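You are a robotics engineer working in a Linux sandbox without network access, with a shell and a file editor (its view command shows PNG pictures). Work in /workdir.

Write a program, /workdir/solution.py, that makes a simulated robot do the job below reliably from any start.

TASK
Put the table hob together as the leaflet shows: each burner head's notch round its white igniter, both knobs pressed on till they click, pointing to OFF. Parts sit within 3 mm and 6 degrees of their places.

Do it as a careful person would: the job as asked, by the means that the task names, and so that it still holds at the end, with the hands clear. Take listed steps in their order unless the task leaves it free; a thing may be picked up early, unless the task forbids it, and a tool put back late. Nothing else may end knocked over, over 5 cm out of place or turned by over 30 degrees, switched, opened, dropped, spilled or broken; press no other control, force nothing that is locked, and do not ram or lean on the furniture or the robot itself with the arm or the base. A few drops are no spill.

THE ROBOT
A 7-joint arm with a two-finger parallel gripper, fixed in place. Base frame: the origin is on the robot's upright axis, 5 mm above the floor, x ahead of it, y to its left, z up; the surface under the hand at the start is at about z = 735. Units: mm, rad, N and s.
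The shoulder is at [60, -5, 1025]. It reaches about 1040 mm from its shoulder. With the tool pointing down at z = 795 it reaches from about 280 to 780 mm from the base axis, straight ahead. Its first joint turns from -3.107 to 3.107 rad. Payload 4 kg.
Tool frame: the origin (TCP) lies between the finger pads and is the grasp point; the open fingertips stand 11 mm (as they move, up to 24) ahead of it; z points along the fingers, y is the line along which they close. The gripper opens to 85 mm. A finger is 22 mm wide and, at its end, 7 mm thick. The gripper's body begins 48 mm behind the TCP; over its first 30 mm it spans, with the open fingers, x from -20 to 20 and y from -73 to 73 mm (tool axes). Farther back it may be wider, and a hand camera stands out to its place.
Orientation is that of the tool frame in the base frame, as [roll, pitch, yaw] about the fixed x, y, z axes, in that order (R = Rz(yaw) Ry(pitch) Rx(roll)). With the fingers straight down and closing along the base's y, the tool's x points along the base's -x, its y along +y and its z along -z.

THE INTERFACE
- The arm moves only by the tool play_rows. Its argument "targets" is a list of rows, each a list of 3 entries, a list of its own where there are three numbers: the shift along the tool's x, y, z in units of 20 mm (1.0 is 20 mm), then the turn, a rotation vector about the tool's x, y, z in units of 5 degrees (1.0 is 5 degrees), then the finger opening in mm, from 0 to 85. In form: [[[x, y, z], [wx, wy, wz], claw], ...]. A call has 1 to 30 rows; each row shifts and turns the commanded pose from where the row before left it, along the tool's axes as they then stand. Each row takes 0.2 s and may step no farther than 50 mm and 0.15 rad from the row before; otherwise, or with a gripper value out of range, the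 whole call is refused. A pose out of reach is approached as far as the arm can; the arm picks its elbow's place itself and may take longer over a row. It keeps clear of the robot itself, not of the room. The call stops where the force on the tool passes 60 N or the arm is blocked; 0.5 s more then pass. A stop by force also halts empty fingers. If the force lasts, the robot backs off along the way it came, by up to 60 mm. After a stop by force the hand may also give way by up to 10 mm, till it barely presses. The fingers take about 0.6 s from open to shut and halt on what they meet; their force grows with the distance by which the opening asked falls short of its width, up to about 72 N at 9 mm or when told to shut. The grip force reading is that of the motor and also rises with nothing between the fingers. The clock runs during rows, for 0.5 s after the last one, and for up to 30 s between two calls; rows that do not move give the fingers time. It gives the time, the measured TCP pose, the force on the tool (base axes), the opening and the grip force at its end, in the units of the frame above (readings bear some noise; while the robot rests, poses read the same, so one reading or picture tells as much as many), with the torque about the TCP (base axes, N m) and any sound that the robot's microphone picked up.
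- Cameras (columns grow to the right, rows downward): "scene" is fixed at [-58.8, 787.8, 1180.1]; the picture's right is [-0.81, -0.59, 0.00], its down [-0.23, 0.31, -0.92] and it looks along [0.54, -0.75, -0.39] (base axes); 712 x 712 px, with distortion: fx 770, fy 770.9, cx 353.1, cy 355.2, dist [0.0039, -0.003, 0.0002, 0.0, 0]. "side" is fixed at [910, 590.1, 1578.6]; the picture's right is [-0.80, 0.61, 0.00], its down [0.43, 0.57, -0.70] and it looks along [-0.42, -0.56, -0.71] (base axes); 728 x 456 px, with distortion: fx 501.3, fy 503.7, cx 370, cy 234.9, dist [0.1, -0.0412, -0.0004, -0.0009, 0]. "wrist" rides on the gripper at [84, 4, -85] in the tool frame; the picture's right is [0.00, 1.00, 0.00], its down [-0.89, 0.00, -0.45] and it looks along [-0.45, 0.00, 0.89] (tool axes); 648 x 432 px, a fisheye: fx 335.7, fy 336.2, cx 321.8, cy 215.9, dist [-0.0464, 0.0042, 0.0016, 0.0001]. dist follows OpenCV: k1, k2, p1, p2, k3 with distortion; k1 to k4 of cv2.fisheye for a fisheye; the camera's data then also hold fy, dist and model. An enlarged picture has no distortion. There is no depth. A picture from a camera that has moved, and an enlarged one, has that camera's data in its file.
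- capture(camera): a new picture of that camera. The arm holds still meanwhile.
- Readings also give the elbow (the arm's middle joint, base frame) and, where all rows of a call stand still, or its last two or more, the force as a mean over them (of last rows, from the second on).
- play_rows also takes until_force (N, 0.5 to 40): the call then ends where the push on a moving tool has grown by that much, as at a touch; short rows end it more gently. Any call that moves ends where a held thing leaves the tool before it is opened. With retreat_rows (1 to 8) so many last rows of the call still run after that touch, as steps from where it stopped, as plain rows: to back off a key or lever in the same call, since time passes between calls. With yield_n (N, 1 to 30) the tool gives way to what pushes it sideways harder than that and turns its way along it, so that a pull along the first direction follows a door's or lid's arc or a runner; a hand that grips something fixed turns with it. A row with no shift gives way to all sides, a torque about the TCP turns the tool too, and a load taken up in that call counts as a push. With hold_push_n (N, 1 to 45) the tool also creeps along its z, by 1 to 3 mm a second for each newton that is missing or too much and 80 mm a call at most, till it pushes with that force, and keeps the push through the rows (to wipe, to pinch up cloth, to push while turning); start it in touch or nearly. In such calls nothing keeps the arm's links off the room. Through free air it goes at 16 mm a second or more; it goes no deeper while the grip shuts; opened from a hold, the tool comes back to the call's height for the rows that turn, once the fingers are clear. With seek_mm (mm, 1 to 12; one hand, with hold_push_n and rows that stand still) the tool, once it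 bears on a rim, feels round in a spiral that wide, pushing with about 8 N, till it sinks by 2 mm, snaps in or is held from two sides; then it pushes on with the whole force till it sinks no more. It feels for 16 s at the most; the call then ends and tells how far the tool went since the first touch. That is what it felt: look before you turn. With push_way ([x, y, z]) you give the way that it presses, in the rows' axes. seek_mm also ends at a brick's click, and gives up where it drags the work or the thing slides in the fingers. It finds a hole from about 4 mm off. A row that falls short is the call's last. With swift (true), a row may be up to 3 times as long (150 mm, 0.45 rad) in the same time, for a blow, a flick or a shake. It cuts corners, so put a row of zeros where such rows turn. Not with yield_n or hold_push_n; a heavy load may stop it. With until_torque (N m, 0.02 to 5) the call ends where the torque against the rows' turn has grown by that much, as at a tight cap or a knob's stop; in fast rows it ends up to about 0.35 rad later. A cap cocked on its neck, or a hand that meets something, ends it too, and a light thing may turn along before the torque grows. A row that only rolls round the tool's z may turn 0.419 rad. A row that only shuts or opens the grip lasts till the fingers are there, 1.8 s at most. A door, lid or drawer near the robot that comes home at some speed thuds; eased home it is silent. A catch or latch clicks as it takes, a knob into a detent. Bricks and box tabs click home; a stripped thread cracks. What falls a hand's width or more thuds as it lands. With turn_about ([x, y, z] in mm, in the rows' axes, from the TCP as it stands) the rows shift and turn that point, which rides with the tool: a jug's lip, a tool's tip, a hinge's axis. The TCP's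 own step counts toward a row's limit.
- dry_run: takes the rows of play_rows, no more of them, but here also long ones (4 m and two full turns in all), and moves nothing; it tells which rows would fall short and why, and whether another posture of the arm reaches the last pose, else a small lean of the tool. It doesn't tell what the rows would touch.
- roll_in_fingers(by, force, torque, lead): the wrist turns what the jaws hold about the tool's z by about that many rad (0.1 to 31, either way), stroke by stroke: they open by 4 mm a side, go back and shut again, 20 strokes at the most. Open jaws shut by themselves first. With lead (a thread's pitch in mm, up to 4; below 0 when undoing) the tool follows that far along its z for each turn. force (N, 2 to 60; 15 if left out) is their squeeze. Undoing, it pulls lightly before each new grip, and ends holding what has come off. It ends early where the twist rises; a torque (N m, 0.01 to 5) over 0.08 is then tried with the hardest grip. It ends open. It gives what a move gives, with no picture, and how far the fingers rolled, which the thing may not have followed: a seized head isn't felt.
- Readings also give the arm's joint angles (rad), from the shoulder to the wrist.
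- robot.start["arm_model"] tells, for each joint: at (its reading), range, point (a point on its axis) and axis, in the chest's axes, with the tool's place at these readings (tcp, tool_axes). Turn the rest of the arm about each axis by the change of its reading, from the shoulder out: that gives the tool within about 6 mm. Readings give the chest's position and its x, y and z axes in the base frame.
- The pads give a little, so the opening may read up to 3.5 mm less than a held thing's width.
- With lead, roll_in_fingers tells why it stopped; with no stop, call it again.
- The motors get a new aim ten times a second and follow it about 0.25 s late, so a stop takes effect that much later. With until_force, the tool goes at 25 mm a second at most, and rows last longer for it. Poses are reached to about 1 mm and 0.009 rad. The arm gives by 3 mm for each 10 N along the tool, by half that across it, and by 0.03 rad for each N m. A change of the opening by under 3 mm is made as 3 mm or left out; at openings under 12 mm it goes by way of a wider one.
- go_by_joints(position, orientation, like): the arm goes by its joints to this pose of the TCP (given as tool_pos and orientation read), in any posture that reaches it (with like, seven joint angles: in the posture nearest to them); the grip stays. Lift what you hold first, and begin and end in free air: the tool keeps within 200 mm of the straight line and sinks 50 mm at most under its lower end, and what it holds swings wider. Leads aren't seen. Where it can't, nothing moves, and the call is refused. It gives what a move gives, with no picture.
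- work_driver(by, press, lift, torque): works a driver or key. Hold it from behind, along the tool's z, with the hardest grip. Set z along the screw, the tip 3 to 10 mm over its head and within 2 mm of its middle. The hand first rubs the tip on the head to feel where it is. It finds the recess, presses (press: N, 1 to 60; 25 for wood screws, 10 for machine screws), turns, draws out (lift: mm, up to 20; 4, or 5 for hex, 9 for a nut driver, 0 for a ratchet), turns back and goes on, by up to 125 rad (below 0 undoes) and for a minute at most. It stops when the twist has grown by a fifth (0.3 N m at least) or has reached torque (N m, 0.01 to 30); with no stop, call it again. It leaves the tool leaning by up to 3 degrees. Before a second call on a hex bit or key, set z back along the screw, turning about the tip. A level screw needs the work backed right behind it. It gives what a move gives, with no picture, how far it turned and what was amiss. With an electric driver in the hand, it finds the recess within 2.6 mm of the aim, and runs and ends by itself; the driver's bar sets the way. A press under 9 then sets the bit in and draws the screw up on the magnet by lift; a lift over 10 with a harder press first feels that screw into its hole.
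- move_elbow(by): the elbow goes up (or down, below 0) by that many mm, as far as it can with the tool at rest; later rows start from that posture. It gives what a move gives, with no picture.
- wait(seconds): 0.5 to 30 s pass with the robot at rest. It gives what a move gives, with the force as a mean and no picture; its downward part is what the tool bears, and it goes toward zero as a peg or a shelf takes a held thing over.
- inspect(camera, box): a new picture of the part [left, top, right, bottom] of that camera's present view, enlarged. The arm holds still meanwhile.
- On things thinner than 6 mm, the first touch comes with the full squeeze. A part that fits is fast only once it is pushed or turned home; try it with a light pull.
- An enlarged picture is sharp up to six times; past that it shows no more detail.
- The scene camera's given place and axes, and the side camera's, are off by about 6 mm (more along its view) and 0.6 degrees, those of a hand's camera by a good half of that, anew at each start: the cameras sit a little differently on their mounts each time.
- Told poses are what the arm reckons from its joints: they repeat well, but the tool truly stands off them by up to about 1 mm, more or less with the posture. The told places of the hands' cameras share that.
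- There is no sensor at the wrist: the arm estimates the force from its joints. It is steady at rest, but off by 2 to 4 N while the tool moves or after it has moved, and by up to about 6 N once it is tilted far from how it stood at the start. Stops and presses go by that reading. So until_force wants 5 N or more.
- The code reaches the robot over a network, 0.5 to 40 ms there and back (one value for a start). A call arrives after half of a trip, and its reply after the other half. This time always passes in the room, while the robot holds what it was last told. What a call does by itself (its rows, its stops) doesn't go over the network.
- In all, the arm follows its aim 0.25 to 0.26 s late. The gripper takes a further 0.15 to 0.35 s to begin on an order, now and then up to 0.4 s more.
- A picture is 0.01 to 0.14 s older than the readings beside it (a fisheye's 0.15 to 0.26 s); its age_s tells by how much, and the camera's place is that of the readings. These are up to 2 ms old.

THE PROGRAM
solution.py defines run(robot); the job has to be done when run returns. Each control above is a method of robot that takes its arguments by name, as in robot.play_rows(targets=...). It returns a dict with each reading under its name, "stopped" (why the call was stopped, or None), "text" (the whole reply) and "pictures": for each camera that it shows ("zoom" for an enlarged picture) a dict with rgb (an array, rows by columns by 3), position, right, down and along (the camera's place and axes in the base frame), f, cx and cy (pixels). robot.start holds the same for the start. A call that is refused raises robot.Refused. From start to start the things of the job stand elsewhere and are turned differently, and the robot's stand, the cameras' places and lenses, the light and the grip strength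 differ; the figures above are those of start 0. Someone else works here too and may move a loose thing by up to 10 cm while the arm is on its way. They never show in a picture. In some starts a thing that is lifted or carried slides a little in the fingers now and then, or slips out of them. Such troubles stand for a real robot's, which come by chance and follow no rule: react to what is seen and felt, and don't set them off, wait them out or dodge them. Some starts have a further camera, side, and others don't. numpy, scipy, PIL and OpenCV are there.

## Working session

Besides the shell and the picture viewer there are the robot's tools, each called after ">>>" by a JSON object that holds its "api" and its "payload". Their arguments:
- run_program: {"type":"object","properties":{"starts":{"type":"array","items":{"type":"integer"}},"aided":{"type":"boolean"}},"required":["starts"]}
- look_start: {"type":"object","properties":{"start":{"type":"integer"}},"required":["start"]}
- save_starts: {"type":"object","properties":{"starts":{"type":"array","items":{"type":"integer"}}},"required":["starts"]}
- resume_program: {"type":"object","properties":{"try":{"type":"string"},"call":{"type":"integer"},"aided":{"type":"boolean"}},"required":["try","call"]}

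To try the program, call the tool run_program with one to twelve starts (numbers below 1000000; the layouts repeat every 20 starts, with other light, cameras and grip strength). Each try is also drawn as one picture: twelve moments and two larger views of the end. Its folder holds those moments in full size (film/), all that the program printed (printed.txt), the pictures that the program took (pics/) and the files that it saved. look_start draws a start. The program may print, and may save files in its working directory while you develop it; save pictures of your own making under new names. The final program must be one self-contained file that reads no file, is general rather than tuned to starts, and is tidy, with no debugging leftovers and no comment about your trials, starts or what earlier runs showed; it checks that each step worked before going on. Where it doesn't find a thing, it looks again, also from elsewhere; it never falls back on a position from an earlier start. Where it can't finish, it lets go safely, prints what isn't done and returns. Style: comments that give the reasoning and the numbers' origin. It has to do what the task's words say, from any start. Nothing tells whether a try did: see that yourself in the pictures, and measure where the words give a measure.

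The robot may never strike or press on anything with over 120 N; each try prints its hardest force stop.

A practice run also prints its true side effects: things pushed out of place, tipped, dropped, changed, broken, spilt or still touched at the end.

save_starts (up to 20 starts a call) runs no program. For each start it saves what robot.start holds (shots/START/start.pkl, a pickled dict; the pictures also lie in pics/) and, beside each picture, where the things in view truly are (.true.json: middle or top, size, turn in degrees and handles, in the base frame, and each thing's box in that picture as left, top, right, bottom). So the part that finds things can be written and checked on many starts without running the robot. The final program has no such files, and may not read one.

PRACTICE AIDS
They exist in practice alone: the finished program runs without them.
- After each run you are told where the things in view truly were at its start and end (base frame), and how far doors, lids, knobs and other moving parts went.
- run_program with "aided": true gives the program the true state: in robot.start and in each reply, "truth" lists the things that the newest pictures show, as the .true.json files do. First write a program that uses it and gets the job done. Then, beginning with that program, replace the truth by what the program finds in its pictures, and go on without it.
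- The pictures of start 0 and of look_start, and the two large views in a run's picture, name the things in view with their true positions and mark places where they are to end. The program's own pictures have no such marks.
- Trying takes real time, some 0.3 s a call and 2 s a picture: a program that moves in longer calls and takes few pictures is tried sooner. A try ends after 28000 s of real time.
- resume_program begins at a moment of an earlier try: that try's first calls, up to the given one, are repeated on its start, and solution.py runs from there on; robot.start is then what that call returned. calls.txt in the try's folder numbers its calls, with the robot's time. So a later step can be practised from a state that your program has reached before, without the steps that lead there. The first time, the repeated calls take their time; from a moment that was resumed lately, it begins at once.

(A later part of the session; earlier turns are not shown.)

```bash
cd /workdir/dev; ls -la; cat build.py; cat p0_math.py p1_shape.py p2_kit.py
```

```text
total 92
drwxr-xr-x 2 agent agent 4096 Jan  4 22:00 .
drwxr-xr-x 7 agent agent 4096 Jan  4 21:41 ..
-rw-r--r-- 1 agent agent 3715 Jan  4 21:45 base.py
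-rw-r--r-- 1 agent agent  344 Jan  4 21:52 build.py
-rw-r--r-- 1 agent agent 2352 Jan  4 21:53 collect.py
-rw-r--r-- 1 agent agent 1081 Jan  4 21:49 g1.py
-rw-r--r-- 1 agent agent 1800 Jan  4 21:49 g2.py
-rw-r--r-- 1 agent agent 2672 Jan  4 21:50 g3.py
-rw-r--r-- 1 agent agent 3030 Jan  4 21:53 geo.py
-rw-r--r-- 1 agent agent 1453 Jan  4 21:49 p0_math.py
-rw-r--r-- 1 agent agent 7498 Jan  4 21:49 p1_shape.py
-rw-r--r-- 1 agent agent 2913 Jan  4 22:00 p2_kit.py
-rw-r--r-- 1 agent agent 7255 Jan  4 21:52 p3_view.py
-rw-r--r-- 1 agent agent 2604 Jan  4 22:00 p4_find.py
-rw-r--r-- 1 agent agent 6245 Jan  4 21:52 p5_arm.py
-rw-r--r-- 1 agent agent 1216 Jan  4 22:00 probe.py
-rw-r--r-- 1 agent agent  994 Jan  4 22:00 t1.py
-rw-r--r-- 1 agent agent  653 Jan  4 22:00 t2.py
-rw-r--r-- 1 agent agent 1397 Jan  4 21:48 tri.py
import sys
out=open('/workdir/dev/head.py').read() if len(sys.argv)>1 and 'p6_job.py' in sys.argv else ''
for f in ['p0_math.py','p1_shape.py','p2_kit.py','p3_view.py','p4_find.py','p5_arm.py']+sys.argv[1:]:
    s=open('/workdir/dev/'+f).read()
    out+=s.split('#<<<\n')[-1]
open('/workdir/solution.py','w').write(out)
compile(out,'s','exec')
import cv2
import numpy as np
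from numpy.linalg import inv, norm
from scipy.spatial.transform import Rotation

UP = np.array([0.0, 0.0, 1.0])


class Trouble(Exception):
    """A step did not work; the message says what was seen or felt."""


# ---------------------------------------------------------------------------
# Poses are 4 x 4 matrices; lengths are in mm and angles in rad.
# ---------------------------------------------------------------------------

def pose(place=(0, 0, 0), turn=(0, 0, 0)):
    T = np.eye(4)
    T[:3, :3] = cv2.Rodrigues(np.array(turn, float))[0]
    T[:3, 3] = place
    return T


def spin(yaw, place=(0, 0, 0)):
    return pose(place, (0, 0, yaw))


def apply(T, points):
    return np.asarray(points, float) @ T[:3, :3].T + T[:3, 3]


def raised(T, by):
    return pose(UP * by) @ T


def turn_of(T):
    return Rotation.from_matrix(T[:3, :3]).as_rotvec()


def yaw_of(T):
    return np.arctan2(T[1, 0], T[0, 0])


def tilt_of(T):
    return np.arccos(np.clip(T[2, 2], -1, 1))


def wrap(angle, period=2 * np.pi):
    return (angle + period / 2) % period - period / 2


def unit(v):
    return v / np.maximum(norm(v, axis=-1, keepdims=True), 1e-9)


def dot(a, b):
    return np.sum(a * b, axis=-1)


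def hand_down(yaw, pitch=0.0, place=(0, 0, 0)):
    """Fingers down, camera side toward yaw; pitch swings the fingers that way."""
    return spin(yaw, place) @ pose(turn=(np.pi, 0, 0)) @ pose(turn=(0, pitch, 0))
from p0_math import *
#<<<


# ---------------------------------------------------------------------------
# Shapes: the edges that a thing shows and the solids with which it hides others
# ---------------------------------------------------------------------------

class Shape:
    """Edge samples (place, tangent, the two faces' normals, rounding) and solids."""

    def __init__(self, step):
        self.step = step    # spacing of the samples
        self.edges = np.zeros((0, 13))
        self.tubes = []     # (x, y, inner radius, outer radius, bottom, top)
        self.boxes = []     # (pose of the middle, half sizes)

    def count(self, length):
        return max(2, int(length / self.step))

    def add(self, places, tangent, face_a, face_b, rounding):
        columns = np.broadcast_arrays(places, tangent, face_a, face_b)
        rows = np.column_stack([*columns, np.full(len(places), rounding)])
        self.edges = np.vstack([self.edges, rows])

    def line(self, a, b, face_a=UP, face_b=UP, rounding=0.0):
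        a, b = np.array(a, float), np.array(b, float)
        n = self.count(norm(b - a))
        self.add(a + np.outer((np.arange(n) + 0.5) / n, b - a), unit(b - a), face_a, face_b, rounding)

    def outline(self, corners):
        for a, b in zip(corners, corners[1:]):
            self.line(a, b)

    def box(self, low, high, rounding=0.0, at=np.eye(4)):
        half = (np.array(high) - low) / 2
        T = at @ pose(low + half)
        self.boxes.append((T, half))
        axes, core = T[:3, :3].T, half - rounding
        for i, j, k in ((0, 1, 2), (1, 2, 0), (2, 0, 1)):
            for a, b in ((1, 1), (1, -1), (-1, 1), (-1, -1)):
                middle = T[:3, 3] + a * core[j] * axes[j] + b * core[k] * axes[k]
                self.line(middle - core[i] * axes[i], middle + core[i] * axes[i],
                          a * axes[j], b * axes[k], rounding)

    def lathe(self, profile, x=0.0, y=0.0):
        """A turned body; the profile (r, z[, rounding]) runs out, up and in again."""
        rz = np.array([p[:2] for p in profile], float)
        faces = unit(np.diff(rz, axis=0)[:, ::-1] * [1, -1])
        for corner, a, b in zip(profile[1:-1], faces, faces[1:]):
            rounding = corner[2] if len(corner) > 2 else 0.0
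            r, z = corner[:2] - rounding * (a + b) / (1 + a @ b)
            t = np.linspace(0, 2 * np.pi, max(12, self.count(2 * np.pi * r)), endpoint=False)
            out = np.column_stack([np.cos(t), np.sin(t), 0 * t])
            self.add(out * r + [x, y, z], np.cross(UP, out),
                     a[0] * out + a[1] * UP, b[0] * out + b[1] * UP, rounding)
        walls = [(a, b) for a, b in zip(rz, rz[1:]) if a[1] != b[1]]
        for a, b in walls:
            if a[0] == b[0] and b[1] > a[1]:
                # A cylinder's sides are four upright edges, rounded by its whole radius.
                for quarter in range(4):
                    axes = spin(quarter * np.pi / 2 + 0.1)[:3, :3].T
                    self.line((x, y, a[1]), (x, y, b[1]), axes[0], axes[1], a[0])
        levels = np.unique(rz[:, 1])
        for bottom, top in zip(levels, levels[1:]):
            z = (bottom + top) / 2
            radii = sorted(a[0] + (b[0] - a[0]) * (z - a[1]) / (b[1] - a[1])
                           for a, b in walls if (a[1] - z) * (b[1] - z) < 0)
            self.tubes.append((x, y, radii[0] if len(radii) > 1 else -9.0, radii[-1], bottom, top))

    def hides(self, points, eye, grow):
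        """Which points' lines of sight pass through the solids, grown by a margin."""
        sight = eye - points + 1e-6
        hidden = np.zeros(len(points), bool)
        for T, half in self.boxes:
            p, d = (points - T[:3, 3]) @ T[:3, :3], sight @ T[:3, :3]
            a, b = (-half - grow - p) / d, (half + grow - p) / d
            enter, leave = np.minimum(a, b).max(1), np.maximum(a, b).min(1)
            hidden |= np.maximum(enter, 0) < np.minimum(leave, 1)
        flat = dot(sight[:, :2], sight[:, :2])
        for x, y, inner, outer, bottom, top in self.tubes:
            if top - bottom + 2 * grow <= 0:
                continue
            ends = (np.array([[bottom - grow], [top + grow]]) - points[:, 2]) / sight[:, 2]
            enter, leave = np.maximum(ends.min(0), 0), np.minimum(ends.max(0), 1)
            p = points[:, :2] - (x, y)
            along = dot(p, sight[:, :2])
            t = np.array([np.clip(-along / flat, enter, leave), enter, leave])
            r = np.sqrt(np.abs(dot(p, p) + 2 * along * t + flat * t * t))
            hidden |= (enter < leave) & (r[0] < outer + grow) & (r.max(0) > inner - grow)
        return hidden

    def seen_from(self, eye):
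        """Places and tangents of the outlines and sharp creases that face the eye."""
        place, tangent, a, b, rounding = np.split(self.edges, [3, 6, 9, 12], axis=1)
        sight = unit(eye - place)
        sees_a, sees_b = dot(a, sight) > 0, dot(b, sight) > 0
        shown = (sees_a != sees_b) | (sees_a & (rounding[:, 0] == 0))
        out = unit(np.cross(tangent, sight))
        out *= np.sign(dot(out, a + b))[:, None]
        place = place + rounding * out
        # The solids have sharp corners, which stand 0.42 radii proud of a rounded edge.
        proud = place + 0.42 * np.minimum(rounding, 4) * out
        shown[shown] = ~self.hides(proud[shown], eye, -0.35)
        return place[shown], tangent[shown]

    def distance(self, points):
        """From each point to the nearest solid."""
        gaps = [norm(np.maximum(np.abs((points - T[:3, 3]) @ T[:3, :3]) - half, 0), axis=1)
                for T, half in self.boxes]
        for x, y, inner, outer, bottom, top in self.tubes:
            r, z = norm(points[:, :2] - (x, y), axis=1), points[:, 2]
            gaps.append(np.hypot(r - np.clip(r, inner, outer), z - np.clip(z, bottom, top)))
        return np.min(gaps, axis=0)


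class Thing:
    """A shape at a pose, enlarged by a scale."""

    def __init__(self, shape, T, scale=1.0):
        self.shape, self.T, self.scale = shape, T, scale

    @property
    def place(self):
        return self.T[:3, 3]

    def to_base(self, points):
        return apply(self.T, np.asarray(points, float) * self.scale)

    def to_own(self, points):
        return (points - self.place) @ self.T[:3, :3] / self.scale

    def at(self, T):
        return Thing(self.shape, T, self.scale)

    def changed(self, by):
        """Shifted (0:3) and turned (3:6) in its own axes, and enlarged (6)."""
        return Thing(self.shape, self.T @ pose(by[:3], by[3:6]), self.scale * (1 + by[6]))

    def hides(self, points, eye, grow):
        return self.shape.hides(self.to_own(points), self.to_own(eye), grow)

    def distance(self, points):
        return self.shape.distance(self.to_own(points)) * self.scale


def fingertip(width):
    """How far the tips stand ahead of the TCP: 11 mm open, 24 mm shut, on 57.5 mm links."""
    return np.sqrt(57.5 ** 2 - (width / 2 - 5.5) ** 2) - 33.0


def hand_shape(width):
    """Pads (22 x 7 x 38 mm), links and body of the gripper, in the tool frame."""
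    shape, tip = Shape(6.0), fingertip(width)
    for side in (np.eye(4), spin(np.pi)):
        shape.box((-11, width / 2, tip - 38), (11, width / 2 + 7.5, tip), at=side)
        shape.box((-14, width / 2 + 4, tip - 62), (14, width / 2 + 16, tip - 20), at=side)
        shape.box((-20, 0, -80), (20, width / 2 + 31, tip - 42), at=side)
    shape.box((-38, -62, -140), (38, 62, -78))
    return shape
from p1_shape import *
#<<<


# ---------------------------------------------------------------------------
# The kit. Sizes are measured from close-up pictures and hold for a hob that is
# 360 mm long; the kit's actual scale is measured on the hob.
# The hob's frame lies on its top between the burners, x to the right and y to
# the back. A part's frame lies in its underside, its notch or mark toward y.
# ---------------------------------------------------------------------------

HOB_HEIGHT = 58.0
BURNER_X = 88.0
SPINDLE_X, SPINDLE_Y = 40.0, -111.0
BOARD = 8.0     # thickness of the boards on which most parts lie


def hob_shape():
    shape = Shape(2.5)
    for side, igniter in ((-1, 25.2), (1, 19.2)):
        x = side * BURNER_X
        shape.lathe([(0, 0), (31, 0), (31, 6), (29, 8), (9, 8), (9, 21.2), (7.2, 23), (0, 23)], x)
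        shape.lathe([(0, 8), (2.45, 8), (2.45, 22, 0.8), (0, 22)], x, igniter)
        shape.lathe([(0, 0), (7.9, 0), (7.9, 3, 0.6), (3, 3), (3, 15), (2, 16), (0, 16)],
                    side * SPINDLE_X, SPINDLE_Y)
    shape.step = 8.0
    shape.box((-180, -138, -50), (180, 82, 0), 4.0)
    return shape


def dish_shape():
    shape = Shape(3.5)
    shape.lathe([(32, 0), (62, 0), (62, 14), (59.5, 14), (59.5, 2.9), (32, 1.7), (32, 0)])
    return shape


def head_shape(radius):
    shape = Shape(2.0)
    shape.lathe([(9.5, 0), (radius + 0.7, 0), (radius + 0.7, 12), (radius, 12.7), (radius, 19.5),
                 (13.9, 19.5), (13.9, 24.5), (12.4, 26), (9.5, 26), (9.5, 0)])
    x, y = shape.edges[:, :2].T
    shape.edges = shape.edges[(np.abs(x) > 4.75) | (y < radius - 6)]
    shape.step = 0.7    # densely, since the notch alone tells the head's turn
    shape.outline([(-4.75, radius - 0.5, 19.5), (-4.75, radius - 6, 19.5),
                   (4.75, radius - 6, 19.5), (4.75, radius - 0.5, 19.5)])
    shape.step = 1.5
    for side in (-1, 1):
        shape.line((side * 4.75, radius + 0.25, 0), (side * 4.75, radius + 0.25, 12), (0, 1, 0), (0, 1, 0))
    return shape


def cap_shape(radius):
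    shape = Shape(1.5)
    shape.lathe([(0, 0), (radius, 0), (radius, 8.7), (0, 11.5)])
    return shape


def support_shape():
    shape = Shape(3.5)
    shape.lathe([(64.2, 0), (71.2, 0), (71.2, 11), (64.2, 11), (64.2, 0), (71.2, 0)])
    for quarter in range(4):
        diagonal = spin((quarter + 0.5) * np.pi / 2)
        shape.box((24.2, -3.7, 45.5), (71.5, 3.7, 57), 1.5, diagonal)
        shape.box((64.4, -3.7, 11), (71.5, 3.7, 47), 1.5, diagonal)
    return shape


def knob_shape():
    shape = Shape(1.5)
    shape.lathe([(0, 0), (17, 0), (17, 14, 0.6), (0, 14)])
    shape.box((-6, -16.5, 10), (6, 16.5, 25.5), 3.2)
    shape.step = 0.7    # densely, since the white mark alone tells the ridge's ends apart
    shape.outline([(-1.6, 1, 25.5), (1.6, 1, 25.5), (1.6, 14, 25.5), (-1.6, 14, 25.5), (-1.6, 1, 25.5)])
    return shape


HOB = hob_shape()
```

```bash
cd /workdir/dev; cat p3_view.py p4_find.py
```

```text
from p2_kit import *
#<<<


# ---------------------------------------------------------------------------
# Pictures, and fitting shapes to their edges
# ---------------------------------------------------------------------------

def camera_pose(picture):
    T = pose(picture["position"])
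    axes = np.array([picture["right"], picture["down"], picture["along"]]).T
    T[:3, :3] = Rotation.from_matrix(axes).as_matrix()
    return T


def through_lens(picture, points):
    """Pixels of points given in the camera's frame."""
    x, y, z = np.moveaxis(points, -1, 0)
    if picture.get("model") == "fisheye":
        r = np.maximum(np.hypot(x, y), 1e-9)
        angle = np.arctan2(r, z)
        gain = angle * np.polyval([*picture["dist"][3::-1], 1], angle ** 2) / r
    else:
        # The fixed cameras only give a first bearing, so their slight distortion is left out.
        gain = 1 / np.maximum(z, 1e-3)
    return np.stack([picture["f"] * x * gain + picture["cx"],
                     picture.get("fy", picture["f"]) * y * gain + picture["cy"]], axis=-1)


def sample(image, pixels):
    return cv2.remap(image, pixels.astype(np.float32), None, cv2.INTER_LINEAR)


class View:
    """A wrist picture with its camera's pose, the hand in it and its edge strengths."""

    def __init__(self, picture, camera, hand):
        self.picture, self.camera, self.hand = picture, camera, hand
        # The root evens out the contrast of edges in shade and in sunlight.
        self.tone = cv2.GaussianBlur(np.sqrt(picture["rgb"].astype(np.float32) + 8), (0, 0), 1.0)
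        gx = cv2.Scharr(self.tone, cv2.CV_32F, 1, 0) / 32
        gy = cv2.Scharr(self.tone, cv2.CV_32F, 0, 1) / 32
        self.tensor = np.dstack([dot(gx, gx), dot(gx, gy), dot(gy, gy)])
        # An edge counts half when it is this strong: well over the camera's grain.
        self.faint = 0.06 + 2.0 * np.sqrt(np.median(self.tensor[..., 0] + self.tensor[..., 2]))

    @property
    def eye(self):
        return self.camera[:3, 3]

    def pixels(self, points):
        return through_lens(self.picture, apply(inv(self.camera), points))

    def inside(self, pixels):
        height, width = self.tone.shape[:2]
        return np.all((pixels > 3) & (pixels < (width - 4, height - 4)), axis=-1)

    def edges_of(self, thing, others=()):
        """The thing's visible edge samples: own places, pixels and normals in the picture."""
        own, tangent = thing.shape.seen_from(thing.to_own(self.eye))
        points = thing.to_base(own)
        pixels = self.pixels(points)
        along = unit(self.pixels(thing.to_base(own + 0.2 * tangent)) - pixels)
        keep = self.inside(pixels) & ~self.hand.hides(points, self.eye, 1.5)
        for other in others:
            keep &= ~other.hides(points, self.eye, -0.35)
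        return own[keep], pixels[keep], along[keep, ::-1] * [1, -1]

    def edges_near(self, pixels, normals, reach):
        """Offsets and weights (0 to 1) of the picture's edges along each normal."""
        steps = np.arange(-reach - 1, reach + 2.0)
        g = sample(self.tensor, pixels[:, None] + steps[:, None] * normals[:, None])
        nx, ny = normals[:, :1], normals[:, 1:]
        across = np.maximum(g[..., 0] * nx * nx + 2 * g[..., 1] * nx * ny + g[..., 2] * ny * ny, 0)
        slope = np.sqrt(across)
        before, here, after = slope[:, :-2], slope[:, 1:-1], slope[:, 2:]
        peak = (here > before) & (here >= after)
        shift = peak * 0.5 * (after - before) / np.maximum(2 * here - before - after, 1e-6)
        # An edge that runs over 22 degrees off the expected way counts for nothing.
        power = np.maximum(across - 6 * (g[..., 0] + g[..., 2] - across), 0)[:, 1:-1]
        return steps[1:-1] + shift, peak * power / (power + self.faint ** 2)


class Match:
    """The picture edges of one view that lie near a thing's expected edges."""

    def __init__(self, view, thing, others, blur):
        self.view = view
        self.own, self.pixels, self.normals = view.edges_of(thing, others)
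        if len(self.own):
            depth = apply(inv(view.camera), thing.to_base(self.own))[:, 2].mean()
            self.per_mm = view.picture["f"] / max(depth, 40)
            self.blur = max(blur * self.per_mm, 0.9)
            self.offsets, self.weights = view.edges_near(self.pixels, self.normals,
                                                         np.ceil(3 * self.blur))

    def moved(self, thing, mount=np.eye(4)):
        """How far each sample moves along its normal for another pose of thing or camera."""
        points = apply(inv(self.view.camera @ mount), thing.to_base(self.own))
        return dot(through_lens(self.view.picture, points) - self.pixels, self.normals)

    def pull(self, moved):
        """For each sample: the offset of the edges that draw it, and how strongly (0 to 1)."""
        w = self.weights * np.exp(-0.5 * ((self.offsets - moved[:, None]) / self.blur) ** 2)
        return dot(w * w, self.offsets) / (dot(w, w) + 1e-12), w.max(1)


def matches_of(thing, views, others, blur):
    found = [Match(view, thing, others, blur) for view in views]
    return [match for match in found if len(match.own)]


def agreement(thing, views, others=(), blur=0.35):
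    """The share (0 to 1) of the thing's visible edges that the pictures bear out."""
    pulls = [m.pull(np.zeros(len(m.own)))[1] for m in matches_of(thing, views, others, blur)]
    return sum(p.sum() for p in pulls) / max(sum(len(p) for p in pulls), 40)


def fit(thing, views, spread, blurs, others=(), camera_spread=np.zeros(6)):
    """Draws a thing onto the pictures' edges, from coarse blurs (mm) to fine ones.

    spread is how far each of the 7 values of Thing.changed is expected to be off (0 holds
    it). camera_spread frees the camera's seat too, and the views are corrected for that.
    """
    spread = np.concatenate([spread, camera_spread])
    basis = np.diag(spread)[spread > 0]
    total = np.zeros(len(basis))
    for blur in blurs:
        matches = matches_of(thing, views, others, blur)
        trials = [(thing.changed(d), pose(d[7:10], d[10:])) for d in basis * 1e-3]
        slopes = [np.column_stack([m.moved(*trial) for trial in trials]) * 1e3 for m in matches]
        x = np.zeros(len(basis))
        for _ in range(8):
            A, b = np.eye(len(basis)), -total
            for match, J in zip(matches, slopes):
                target, w = match.pull(J @ x)
                # Neighbouring samples err alike, so each is trusted less than its blur says.
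                w = w / (2 * match.blur) ** 2
                A, b = A + J.T @ (J * w[:, None]), b + J.T @ (w * target)
            x = np.linalg.solve(A, b)
        total, step = total + x, x @ basis
        thing = thing.changed(step)
        for view in views:
            view.camera = view.camera @ pose(step[7:10], step[10:])
    return thing


def loose(side=0.0, height=0.0, tilt=0.0, yaw=0.0, scale=0.0):
    return np.array([side, side, height, tilt, tilt, yaw, scale])


def plane_grid(middle, half, step):
    """Points of a level square; rows run along the base's y, columns along its x."""
    ticks = np.arange(-half, half + step / 2, step)
    x, y = np.meshgrid(ticks, ticks)
    return np.dstack([x, y, 0 * x]) + middle
from p3_view import *
#<<<


# ---------------------------------------------------------------------------
# Finding things
# ---------------------------------------------------------------------------

def blue_patch(picture, camera, height):
    """Middle, yaw and length of the largest blue patch on a level plane, or None."""
    step = 4.0
    grid = plane_grid((300, 0, height), 800, step)
    seen = apply(inv(camera), grid)
    rgb = sample(cv2.GaussianBlur(picture["rgb"], (0, 0), 1.5), through_lens(picture, seen))
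    red, _, blue = np.moveaxis(rgb.astype(float), -1, 0)
    blueness = (blue - red) / (blue + red + 30) * (unit(seen)[..., 2] > 0.4)
    # The boards may look bluish too, but never half as much as the hob's enamel.
    mask = (blueness > max(0.13, 0.55 * cv2.blur(blueness, (15, 15)).max())).astype(np.uint8)
    mask = cv2.morphologyEx(mask, cv2.MORPH_OPEN, np.ones((5, 5), np.uint8))
    outlines = cv2.findContours(mask, cv2.RETR_EXTERNAL, cv2.CHAIN_APPROX_SIMPLE)[0]
    outline = max(outlines, key=cv2.contourArea, default=None)
    if outline is None or cv2.contourArea(outline) * step ** 2 < 0.2 * 360 * 220:
        return None
    middle, sides, degrees = cv2.minAreaRect(outline)
    yaw = np.radians(degrees + 90 * (sides[0] < sides[1]))
    return grid[0, 0] + step * np.append(middle, 0), yaw, step * (max(sides) + 1)


def find_hob(view, height):
    """The hob in one view from above, taking its top to lie at this height; or None."""
    patch = blue_patch(view.picture, view.camera, height)
    if patch is None:
        return None
    middle, yaw, length = patch
    # The burners lie 28 mm behind the top's middle. Glare may shorten the patch.
    guesses = [Thing(HOB, spin(yaw + flip, middle) @ pose((0, 28 * scale, 0)), scale)
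               for flip in (0, np.pi) for scale in (np.clip(length / 360, 0.85, 1.15), 1.0)]
    fits = [fit(guess, [view], loose(20, 0, 0, 0.1, 0.06), (12, 8, 5, 3, 2, 1, 0.5)) for guess in guesses]
    return max(fits, key=lambda hob: agreement(hob, [view]))


def calibrate(hob, views):
    """Fits the hob and the camera's true seat together to views from several sides.

    The seat is told to be off by some 3 mm and 0.3 degrees (0.006 rad).
    """
    levels = [Thing(HOB, raised(hob.T, by), hob.scale * (1 - by / (views[0].eye[2] - hob.place[2])))
              for by in range(-30, 31, 6)]
    hob = max(levels, key=lambda level: agreement(level, views, blur=4))
    return fit(hob, views, loose(5, 10, 0.003, 0.02, 0.03), (6, 4, 3, 2, 1.4, 1, 0.7, 0.5, 0.3),
               camera_spread=np.repeat([3.5, 0.006], 3))
```

```bash
cd /workdir/dev; cat p5_arm.py; cat geo.py; cat t1.py; cat probe.py; ls ../runs
```

```text
from p4_find import *
#<<<


# ---------------------------------------------------------------------------
# The arm
# ---------------------------------------------------------------------------

class Arm:
    """Moves the tool to poses in the base frame and takes wrist pictures."""

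    def __init__(self, robot):
        self.robot = robot
        self.opening = 85.0
        self.note(robot.start)
        model = robot.start["arm_model"]
        points = np.array(model["point"])
        self.shoulder = np.append(points[0, :2], points[1, 2]) + robot.start["chest position"]
        self.links = norm(np.diff([points[1], points[3], points[5], model["tcp"]], axis=0), axis=1)
        self.lens = robot.start["pictures"]["wrist"]
        self.told_mount = inv(self.T) @ camera_pose(self.lens)
        self.mount_error = np.eye(4)    # from the camera's told pose to its true one

    def note(self, reply):
        self.reply = reply
        self.T = pose(reply["tool_pos"], Rotation.from_euler("xyz", reply["orientation"]).as_rotvec())
        self.angles = np.array(reply["joint angles"])
        self.width = reply["width"]

    @property
    def mount(self):
        return self.told_mount @ self.mount_error

    def bearing(self, place):
        return np.arctan2(place[1] - self.shoulder[1], place[0] - self.shoulder[0])

    def posture(self, T):
        """Joint angles for a tool pose with the elbow straight up (small offsets ignored)."""
        upper, fore, hand = self.links
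        wrist = T[:3, 3] - hand * T[:3, 2]
        span = norm(wrist - self.shoulder)
        bend = np.arccos(np.clip((span ** 2 - upper ** 2 - fore ** 2) / (2 * upper * fore), -1, 1))
        lean = (np.arccos((wrist - self.shoulder)[2] / span)
                - np.arctan2(fore * np.sin(bend), upper + fore * np.cos(bend)))
        R = inv(spin(self.bearing(wrist)) @ pose(turn=(0, lean + bend, 0))) @ T @ spin(np.pi)
        return np.array([self.bearing(wrist), lean, 0.0, bend, -np.arctan2(R[1, 2], R[0, 2]),
                         tilt_of(R), -np.arctan2(R[2, 1], -R[2, 0])])

    def strain(self, T):
        """0 for an easy pose, growing toward the joints' ends, and infinite beyond them."""
        _, _, _, bend, twist, wrist, roll = np.abs(self.posture(T))
        if not (0.25 < bend < 2.45 and 0.25 < wrist < 1.97 and twist < 1.6):
            return np.inf
        near = [(0.7 - bend) / 0.3, (bend - 2.2) / 0.2, (0.6 - wrist) / 0.25, (wrist - 1.7) / 0.2,
                (twist - 0.7) / 0.6, (roll - 2.0) / 0.6]
        return float(np.sum(np.maximum(near, 0) ** 2) + 0.05 * roll ** 2)

    def path(self, start, goal, step=40.0):
        """Poses along a straight way, turning the way round that the last joint allows."""
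        def heading(T, roll):
            q = self.posture(T)
            return q[0] + roll + wrap(yaw_of(T) - q[0] - roll)

        yaw = heading(goal, self.posture(goal)[6]) - heading(start, self.angles[6])
        if abs(wrap(yaw)) < 0.2 and norm(goal[:3, 3] - start[:3, 3]) < 200:
            yaw = wrap(yaw)     # a small correction is left to the elbow, even at the joint's end
        rest = turn_of(inv(start) @ spin(-yaw) @ goal)
        shift = goal[:3, 3] - start[:3, 3]
        # A row may turn by 0.15 rad at most.
        count = int(max(norm(shift) / step, (abs(yaw) + norm(rest)) / 0.14)) + 1
        poses = []
        for t in np.arange(1, count + 1) / count:
            poses.append(spin(yaw * t) @ start @ pose(turn=rest * t))
            poses[-1][:3, 3] = start[:3, 3] + shift * t
        return poses

    def play(self, poses, **options):
        """Runs through poses from the measured one; False if a call was stopped."""
        rows = []
        for before, after in zip([self.T] + poses, poses):
            change = inv(before) @ after
            rows.append([(change[:3, 3] / 20).tolist(), (np.degrees(turn_of(change)) / 5).tolist(),
                         float(self.opening)])
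        for first in range(0, len(rows), 30):
            self.note(self.robot.play_rows(targets=rows[first:first + 30], **options))
            if self.reply["stopped"]:
                return False
        return True

    def move(self, goal, step=40.0, **options):
        # The last row stands still: the arm lags, and a picture may be 0.26 s old.
        return self.play(self.path(self.T, goal, step) + [goal], **options)

    def off(self, goal):
        """How far the tool is from a pose, a turn counting at 100 mm from the TCP."""
        return max(norm(goal[:3, 3] - self.T[:3, 3]), 100 * norm(turn_of(inv(goal) @ self.T)))

    def swing(self, goal):
        """Goes by the joints, which also brings the elbow up; only for high, free air."""
        self.note(self.robot.go_by_joints(
            position=goal[:3, 3].tolist(), like=np.clip(self.posture(goal), -3, 3).tolist(),
            orientation=Rotation.from_matrix(goal[:3, :3]).as_euler("xyz").tolist()))

    def set_fingers(self, opening):
        self.opening = float(np.clip(opening, 0, 85))
        self.play([self.T] * 3)

    def hand(self):
        return Thing(hand_shape(np.clip(self.width, 0, 85)), self.T)

    def look(self, middle=None, radius=None):
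        """The whole wrist picture, or an enlarged one of a ball round a point."""
        if middle is None:
            picture = self.robot.capture(camera="wrist")["pictures"]["wrist"]
        else:
            seen = apply(inv(self.T @ self.mount), middle)
            half = self.lens["f"] * np.arctan(radius / norm(seen))
            size = np.array(self.lens["rgb"].shape[1::-1])
            centre = np.clip(through_lens(self.lens, seen), 20, size - 20)
            box = np.clip([centre - half, centre + half], 0, size - 1).astype(int)
            picture = self.robot.inspect(camera="wrist", box=box.ravel().tolist())["pictures"]["zoom"]
        return View(picture, camera_pose(picture) @ self.mount_error, self.hand())

    def viewpoint(self, target, distance, yaw, pitch):
        """A tool pose that has the target mid-way between the picture's top and the fingers."""
        return hand_down(yaw, pitch, target) @ pose(-self.mount[:3, 3] - distance * SIGHT)


SIGHT = np.array([-0.26, 0.0, 0.966])   # that line of sight, in the tool frame
"""dev: fit arbitrary parameters (dimensions included)"""
from p3_view import *
import pickle
np.set_printoptions(suppress=True,precision=2,linewidth=200)
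def mkview(p,cal=np.eye(4)):
    v=View(p,camera_pose(p)@cal,Thing(hand_shape(p['width']),p['tool'])); v.told=camera_pose(p); return v
class FShape(Shape):
    memo=None
    def count(s,l):
        i=FShape.i; FShape.i+=1
        if i>=len(FShape.memo): FShape.memo.append(Shape.count(s,l))
        return FShape.memo[i]
def allpts(th,eye):
    place,tangent,a,b,r=np.split(th.shape.edges,[3,6,9,12],axis=1)
    out=unit(np.cross(tangent,unit(th.to_own(eye)-place))); out*=np.sign(dot(out,a+b))[:,None]
    return place+r*out
def gfit(model,P,sig,blurs):
    """model(P)-> list of (view,camera,thing)"""
    FShape.memo=[]
    def M(P): FShape.i=0; return model(P)
    keys=[k for k in P if sig.get(k,0)>0]; P=dict(P); P0=dict(P); S=np.array([sig[k] for k in keys])
    for blur in blurs:
        L=M(P); ms=[];idx=[]
        for v,c,th in L:
            v.camera=c; m=Match(v,th,(),blur); ms.append(m)
            A=allpts(th,v.eye); d={tuple(np.round(a,6)):i for i,a in enumerate(A)}
            idx.append([d[tuple(np.round(a,6))] for a in m.own])
        J=[np.zeros((len(m.own),len(keys))) for m in ms]
        for j,k in enumerate(keys):
            Q=dict(P);Q[k]+=1e-3*S[j]
            for i,(v,c,th) in enumerate(M(Q)):
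                if len(idx[i]): J[i][:,j]=dot(through_lens(v.picture,apply(inv(c),th.to_base(allpts(th,v.eye)[idx[i]])))-ms[i].pixels,ms[i].normals).clip(-1,1)/1e-3
        x=np.zeros(len(keys)); x0=np.array([P[k]-P0[k] for k in keys])/S
        for it in range(10):
            A=np.eye(len(keys));b=-x0
            for m,j in zip(ms,J):
                if not len(m.own): continue
                t,w=m.pull(j@x); w=w/(m.blur*1.5)**2; A=A+j.T@(j*w[:,None]); b=b+j.T@(w*t)
            x=np.linalg.solve(A,b)
        for j,k in enumerate(keys): P[k]+=x[j]*S[j]
    L=M(P)
    for v,c,th in L: v.camera=c
    return P,L
def draw(v,things,size=480,others=()):
    im=cv2.resize(v.picture['rgb'][:,:,::-1],(size,size),interpolation=cv2.INTER_AREA if size<648 else cv2.INTER_CUBIC);k=size/648
    for th in things:
        m=Match(v,th,others,0.35)
        if not len(m.own): continue
        w=m.pull(np.zeros(len(m.own)))[1]
        for p,q in zip(m.pixels,w): cv2.circle(im,tuple(int(a) for a in np.round(((p+.5)*k-.5)*8)),7,(0,255,0) if q>.4 else (0,0,255),-1,cv2.LINE_AA,3)
    return im
def sheet(ims,n,name):
    ims=list(ims)+[ims[0]*0]*(-len(ims)%n)
    cv2.imwrite('/workdir/pics/'+name,np.vstack([np.hstack(ims[i:i+n]) for i in range(0,len(ims),n)]))
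def P6(P,n): return pose([P[n+a] for a in 'xyz'],[P[n+a] for a in 'uvw'])
def add6(P,sig,n,t,r):
    for a in 'xyz': P[n+a]=0.;sig[n+a]=t
    for a in 'uvw': P[n+a]=0.;sig[n+a]=r
import glob
def load(d):
    o=pickle.load(open(d+'/views.pkl','rb'))
    for k,p in o.items():
        if isinstance(p,dict) and 'rgb' in p and p['rgb'].ndim<3: p['rgb']=cv2.imdecode(p['rgb'],1)
    return o
from geo import *
from p4_find import *
import time
res={};ims=[]
for d in sorted(glob.glob('../runs/00[567]_*')):
    o=load(d); t=[t for t in o['truth'] if t['name']=='table hob'][0]; t0=time.time()
    n=int(d[-2:])%20; st=pickle.load(open(f'../shots/{n}/start.pkl','rb'))
    e=[]
    for c in('scene','wrist'):
        b=blue_patch(st['pictures'][c],camera_pose(st['pictures'][c]),795); e.append(-1 if b is None else int(norm(b[0][:2]-t['centre'][:2])))
    V=[mkview(o[f'hob{k}']) for k in range(5)]
    h=find_hob(mkview(o['top']),795); a0=agreement(h,[mkview(o['top'])])
    h=calibrate(h,V); cal=inv(V[0].told)@V[0].camera
    print(d[-2:],e,f'{a0:.2f}',h.to_base((0,-18,-58))-[*t['centre'][:2],t['foot_top_z'][0]],f"{h.scale*360-t['size'][0]:.1f} {np.degrees(yaw_of(h.T))-t['yaw']:.1f} {np.degrees(tilt_of(h.T)):.2f}",cal[:3,3],turn_of(cal)*1000,np.array([agreement(h,[v]) for v in V]),f'{time.time()-t0:.1f}s')
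    res[d]=(h.T,h.scale,cal)
pickle.dump(res,open('/tmp/cal.pkl','wb'))
#<<<
def run(robot):
    import pickle,time
    np.set_printoptions(suppress=True,precision=2,linewidth=200)
    a=Arm(robot); out={}
    hob=robot.start['truth'][0]; s=hob['size'][0]/360; z0=hob['foot_top_z'][0]
    H=spin(np.radians(hob['yaw']),[*hob['centre'][:2],z0+58*s])@pose((0,18*s,0))
    def snap(name,P=None,rad=None):
        v=a.look(P,rad); p=dict(v.picture); p.update(tool=a.T.copy(),width=a.width,q=a.angles); out[name]=p; return v
    c=apply(H,(0,-40*s,0)); az=a.bearing(c)
    G=a.viewpoint(c,400,az,0.2); a.swing(G)
    def e(T,G): return np.r_[T[:3,3]-G[:3,3],turn_of(T@inv(G))*1000].round(1)
    for k,(dy,pitch,d) in enumerate([(0,.2,380),(0,0.25,190),(1.7,-0.3,260),(0,-0.2,220),(-1.7,-0.3,260)]):
        G=a.viewpoint(c,d,az+dy,pitch); a.move(G); print(k,e(a.T,G),a.reply['time_s'])
        for j in range(3):
            v=snap(f'hob{k}_{j}',c,140 if k else 200); print('   pic',e(v.camera@inv(a.told_mount),G))
            a.note(robot.wait(seconds=0.5)); print('   read',e(a.T,G))
    for w in (85,50,20,0):
        a.set_fingers(w); a.note(robot.wait(seconds=1)); snap(f'f{w}',apply(a.T,(0,0,5)),60); print(w,a.width,a.reply['finger_force'])
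    pickle.dump(out,open('views.pkl','wb'))
002_start0
003_start0
004_start16
005_start24
006_start12
006_start20
006_start21
006_start22
006_start23
006_start25
006_start26
006_start27
006_start28
006_start29
006_start30
006_start31
007_start13
007_start18
007_start34
007_start35
007_start36
007_start37
007_start39
008_start36
```

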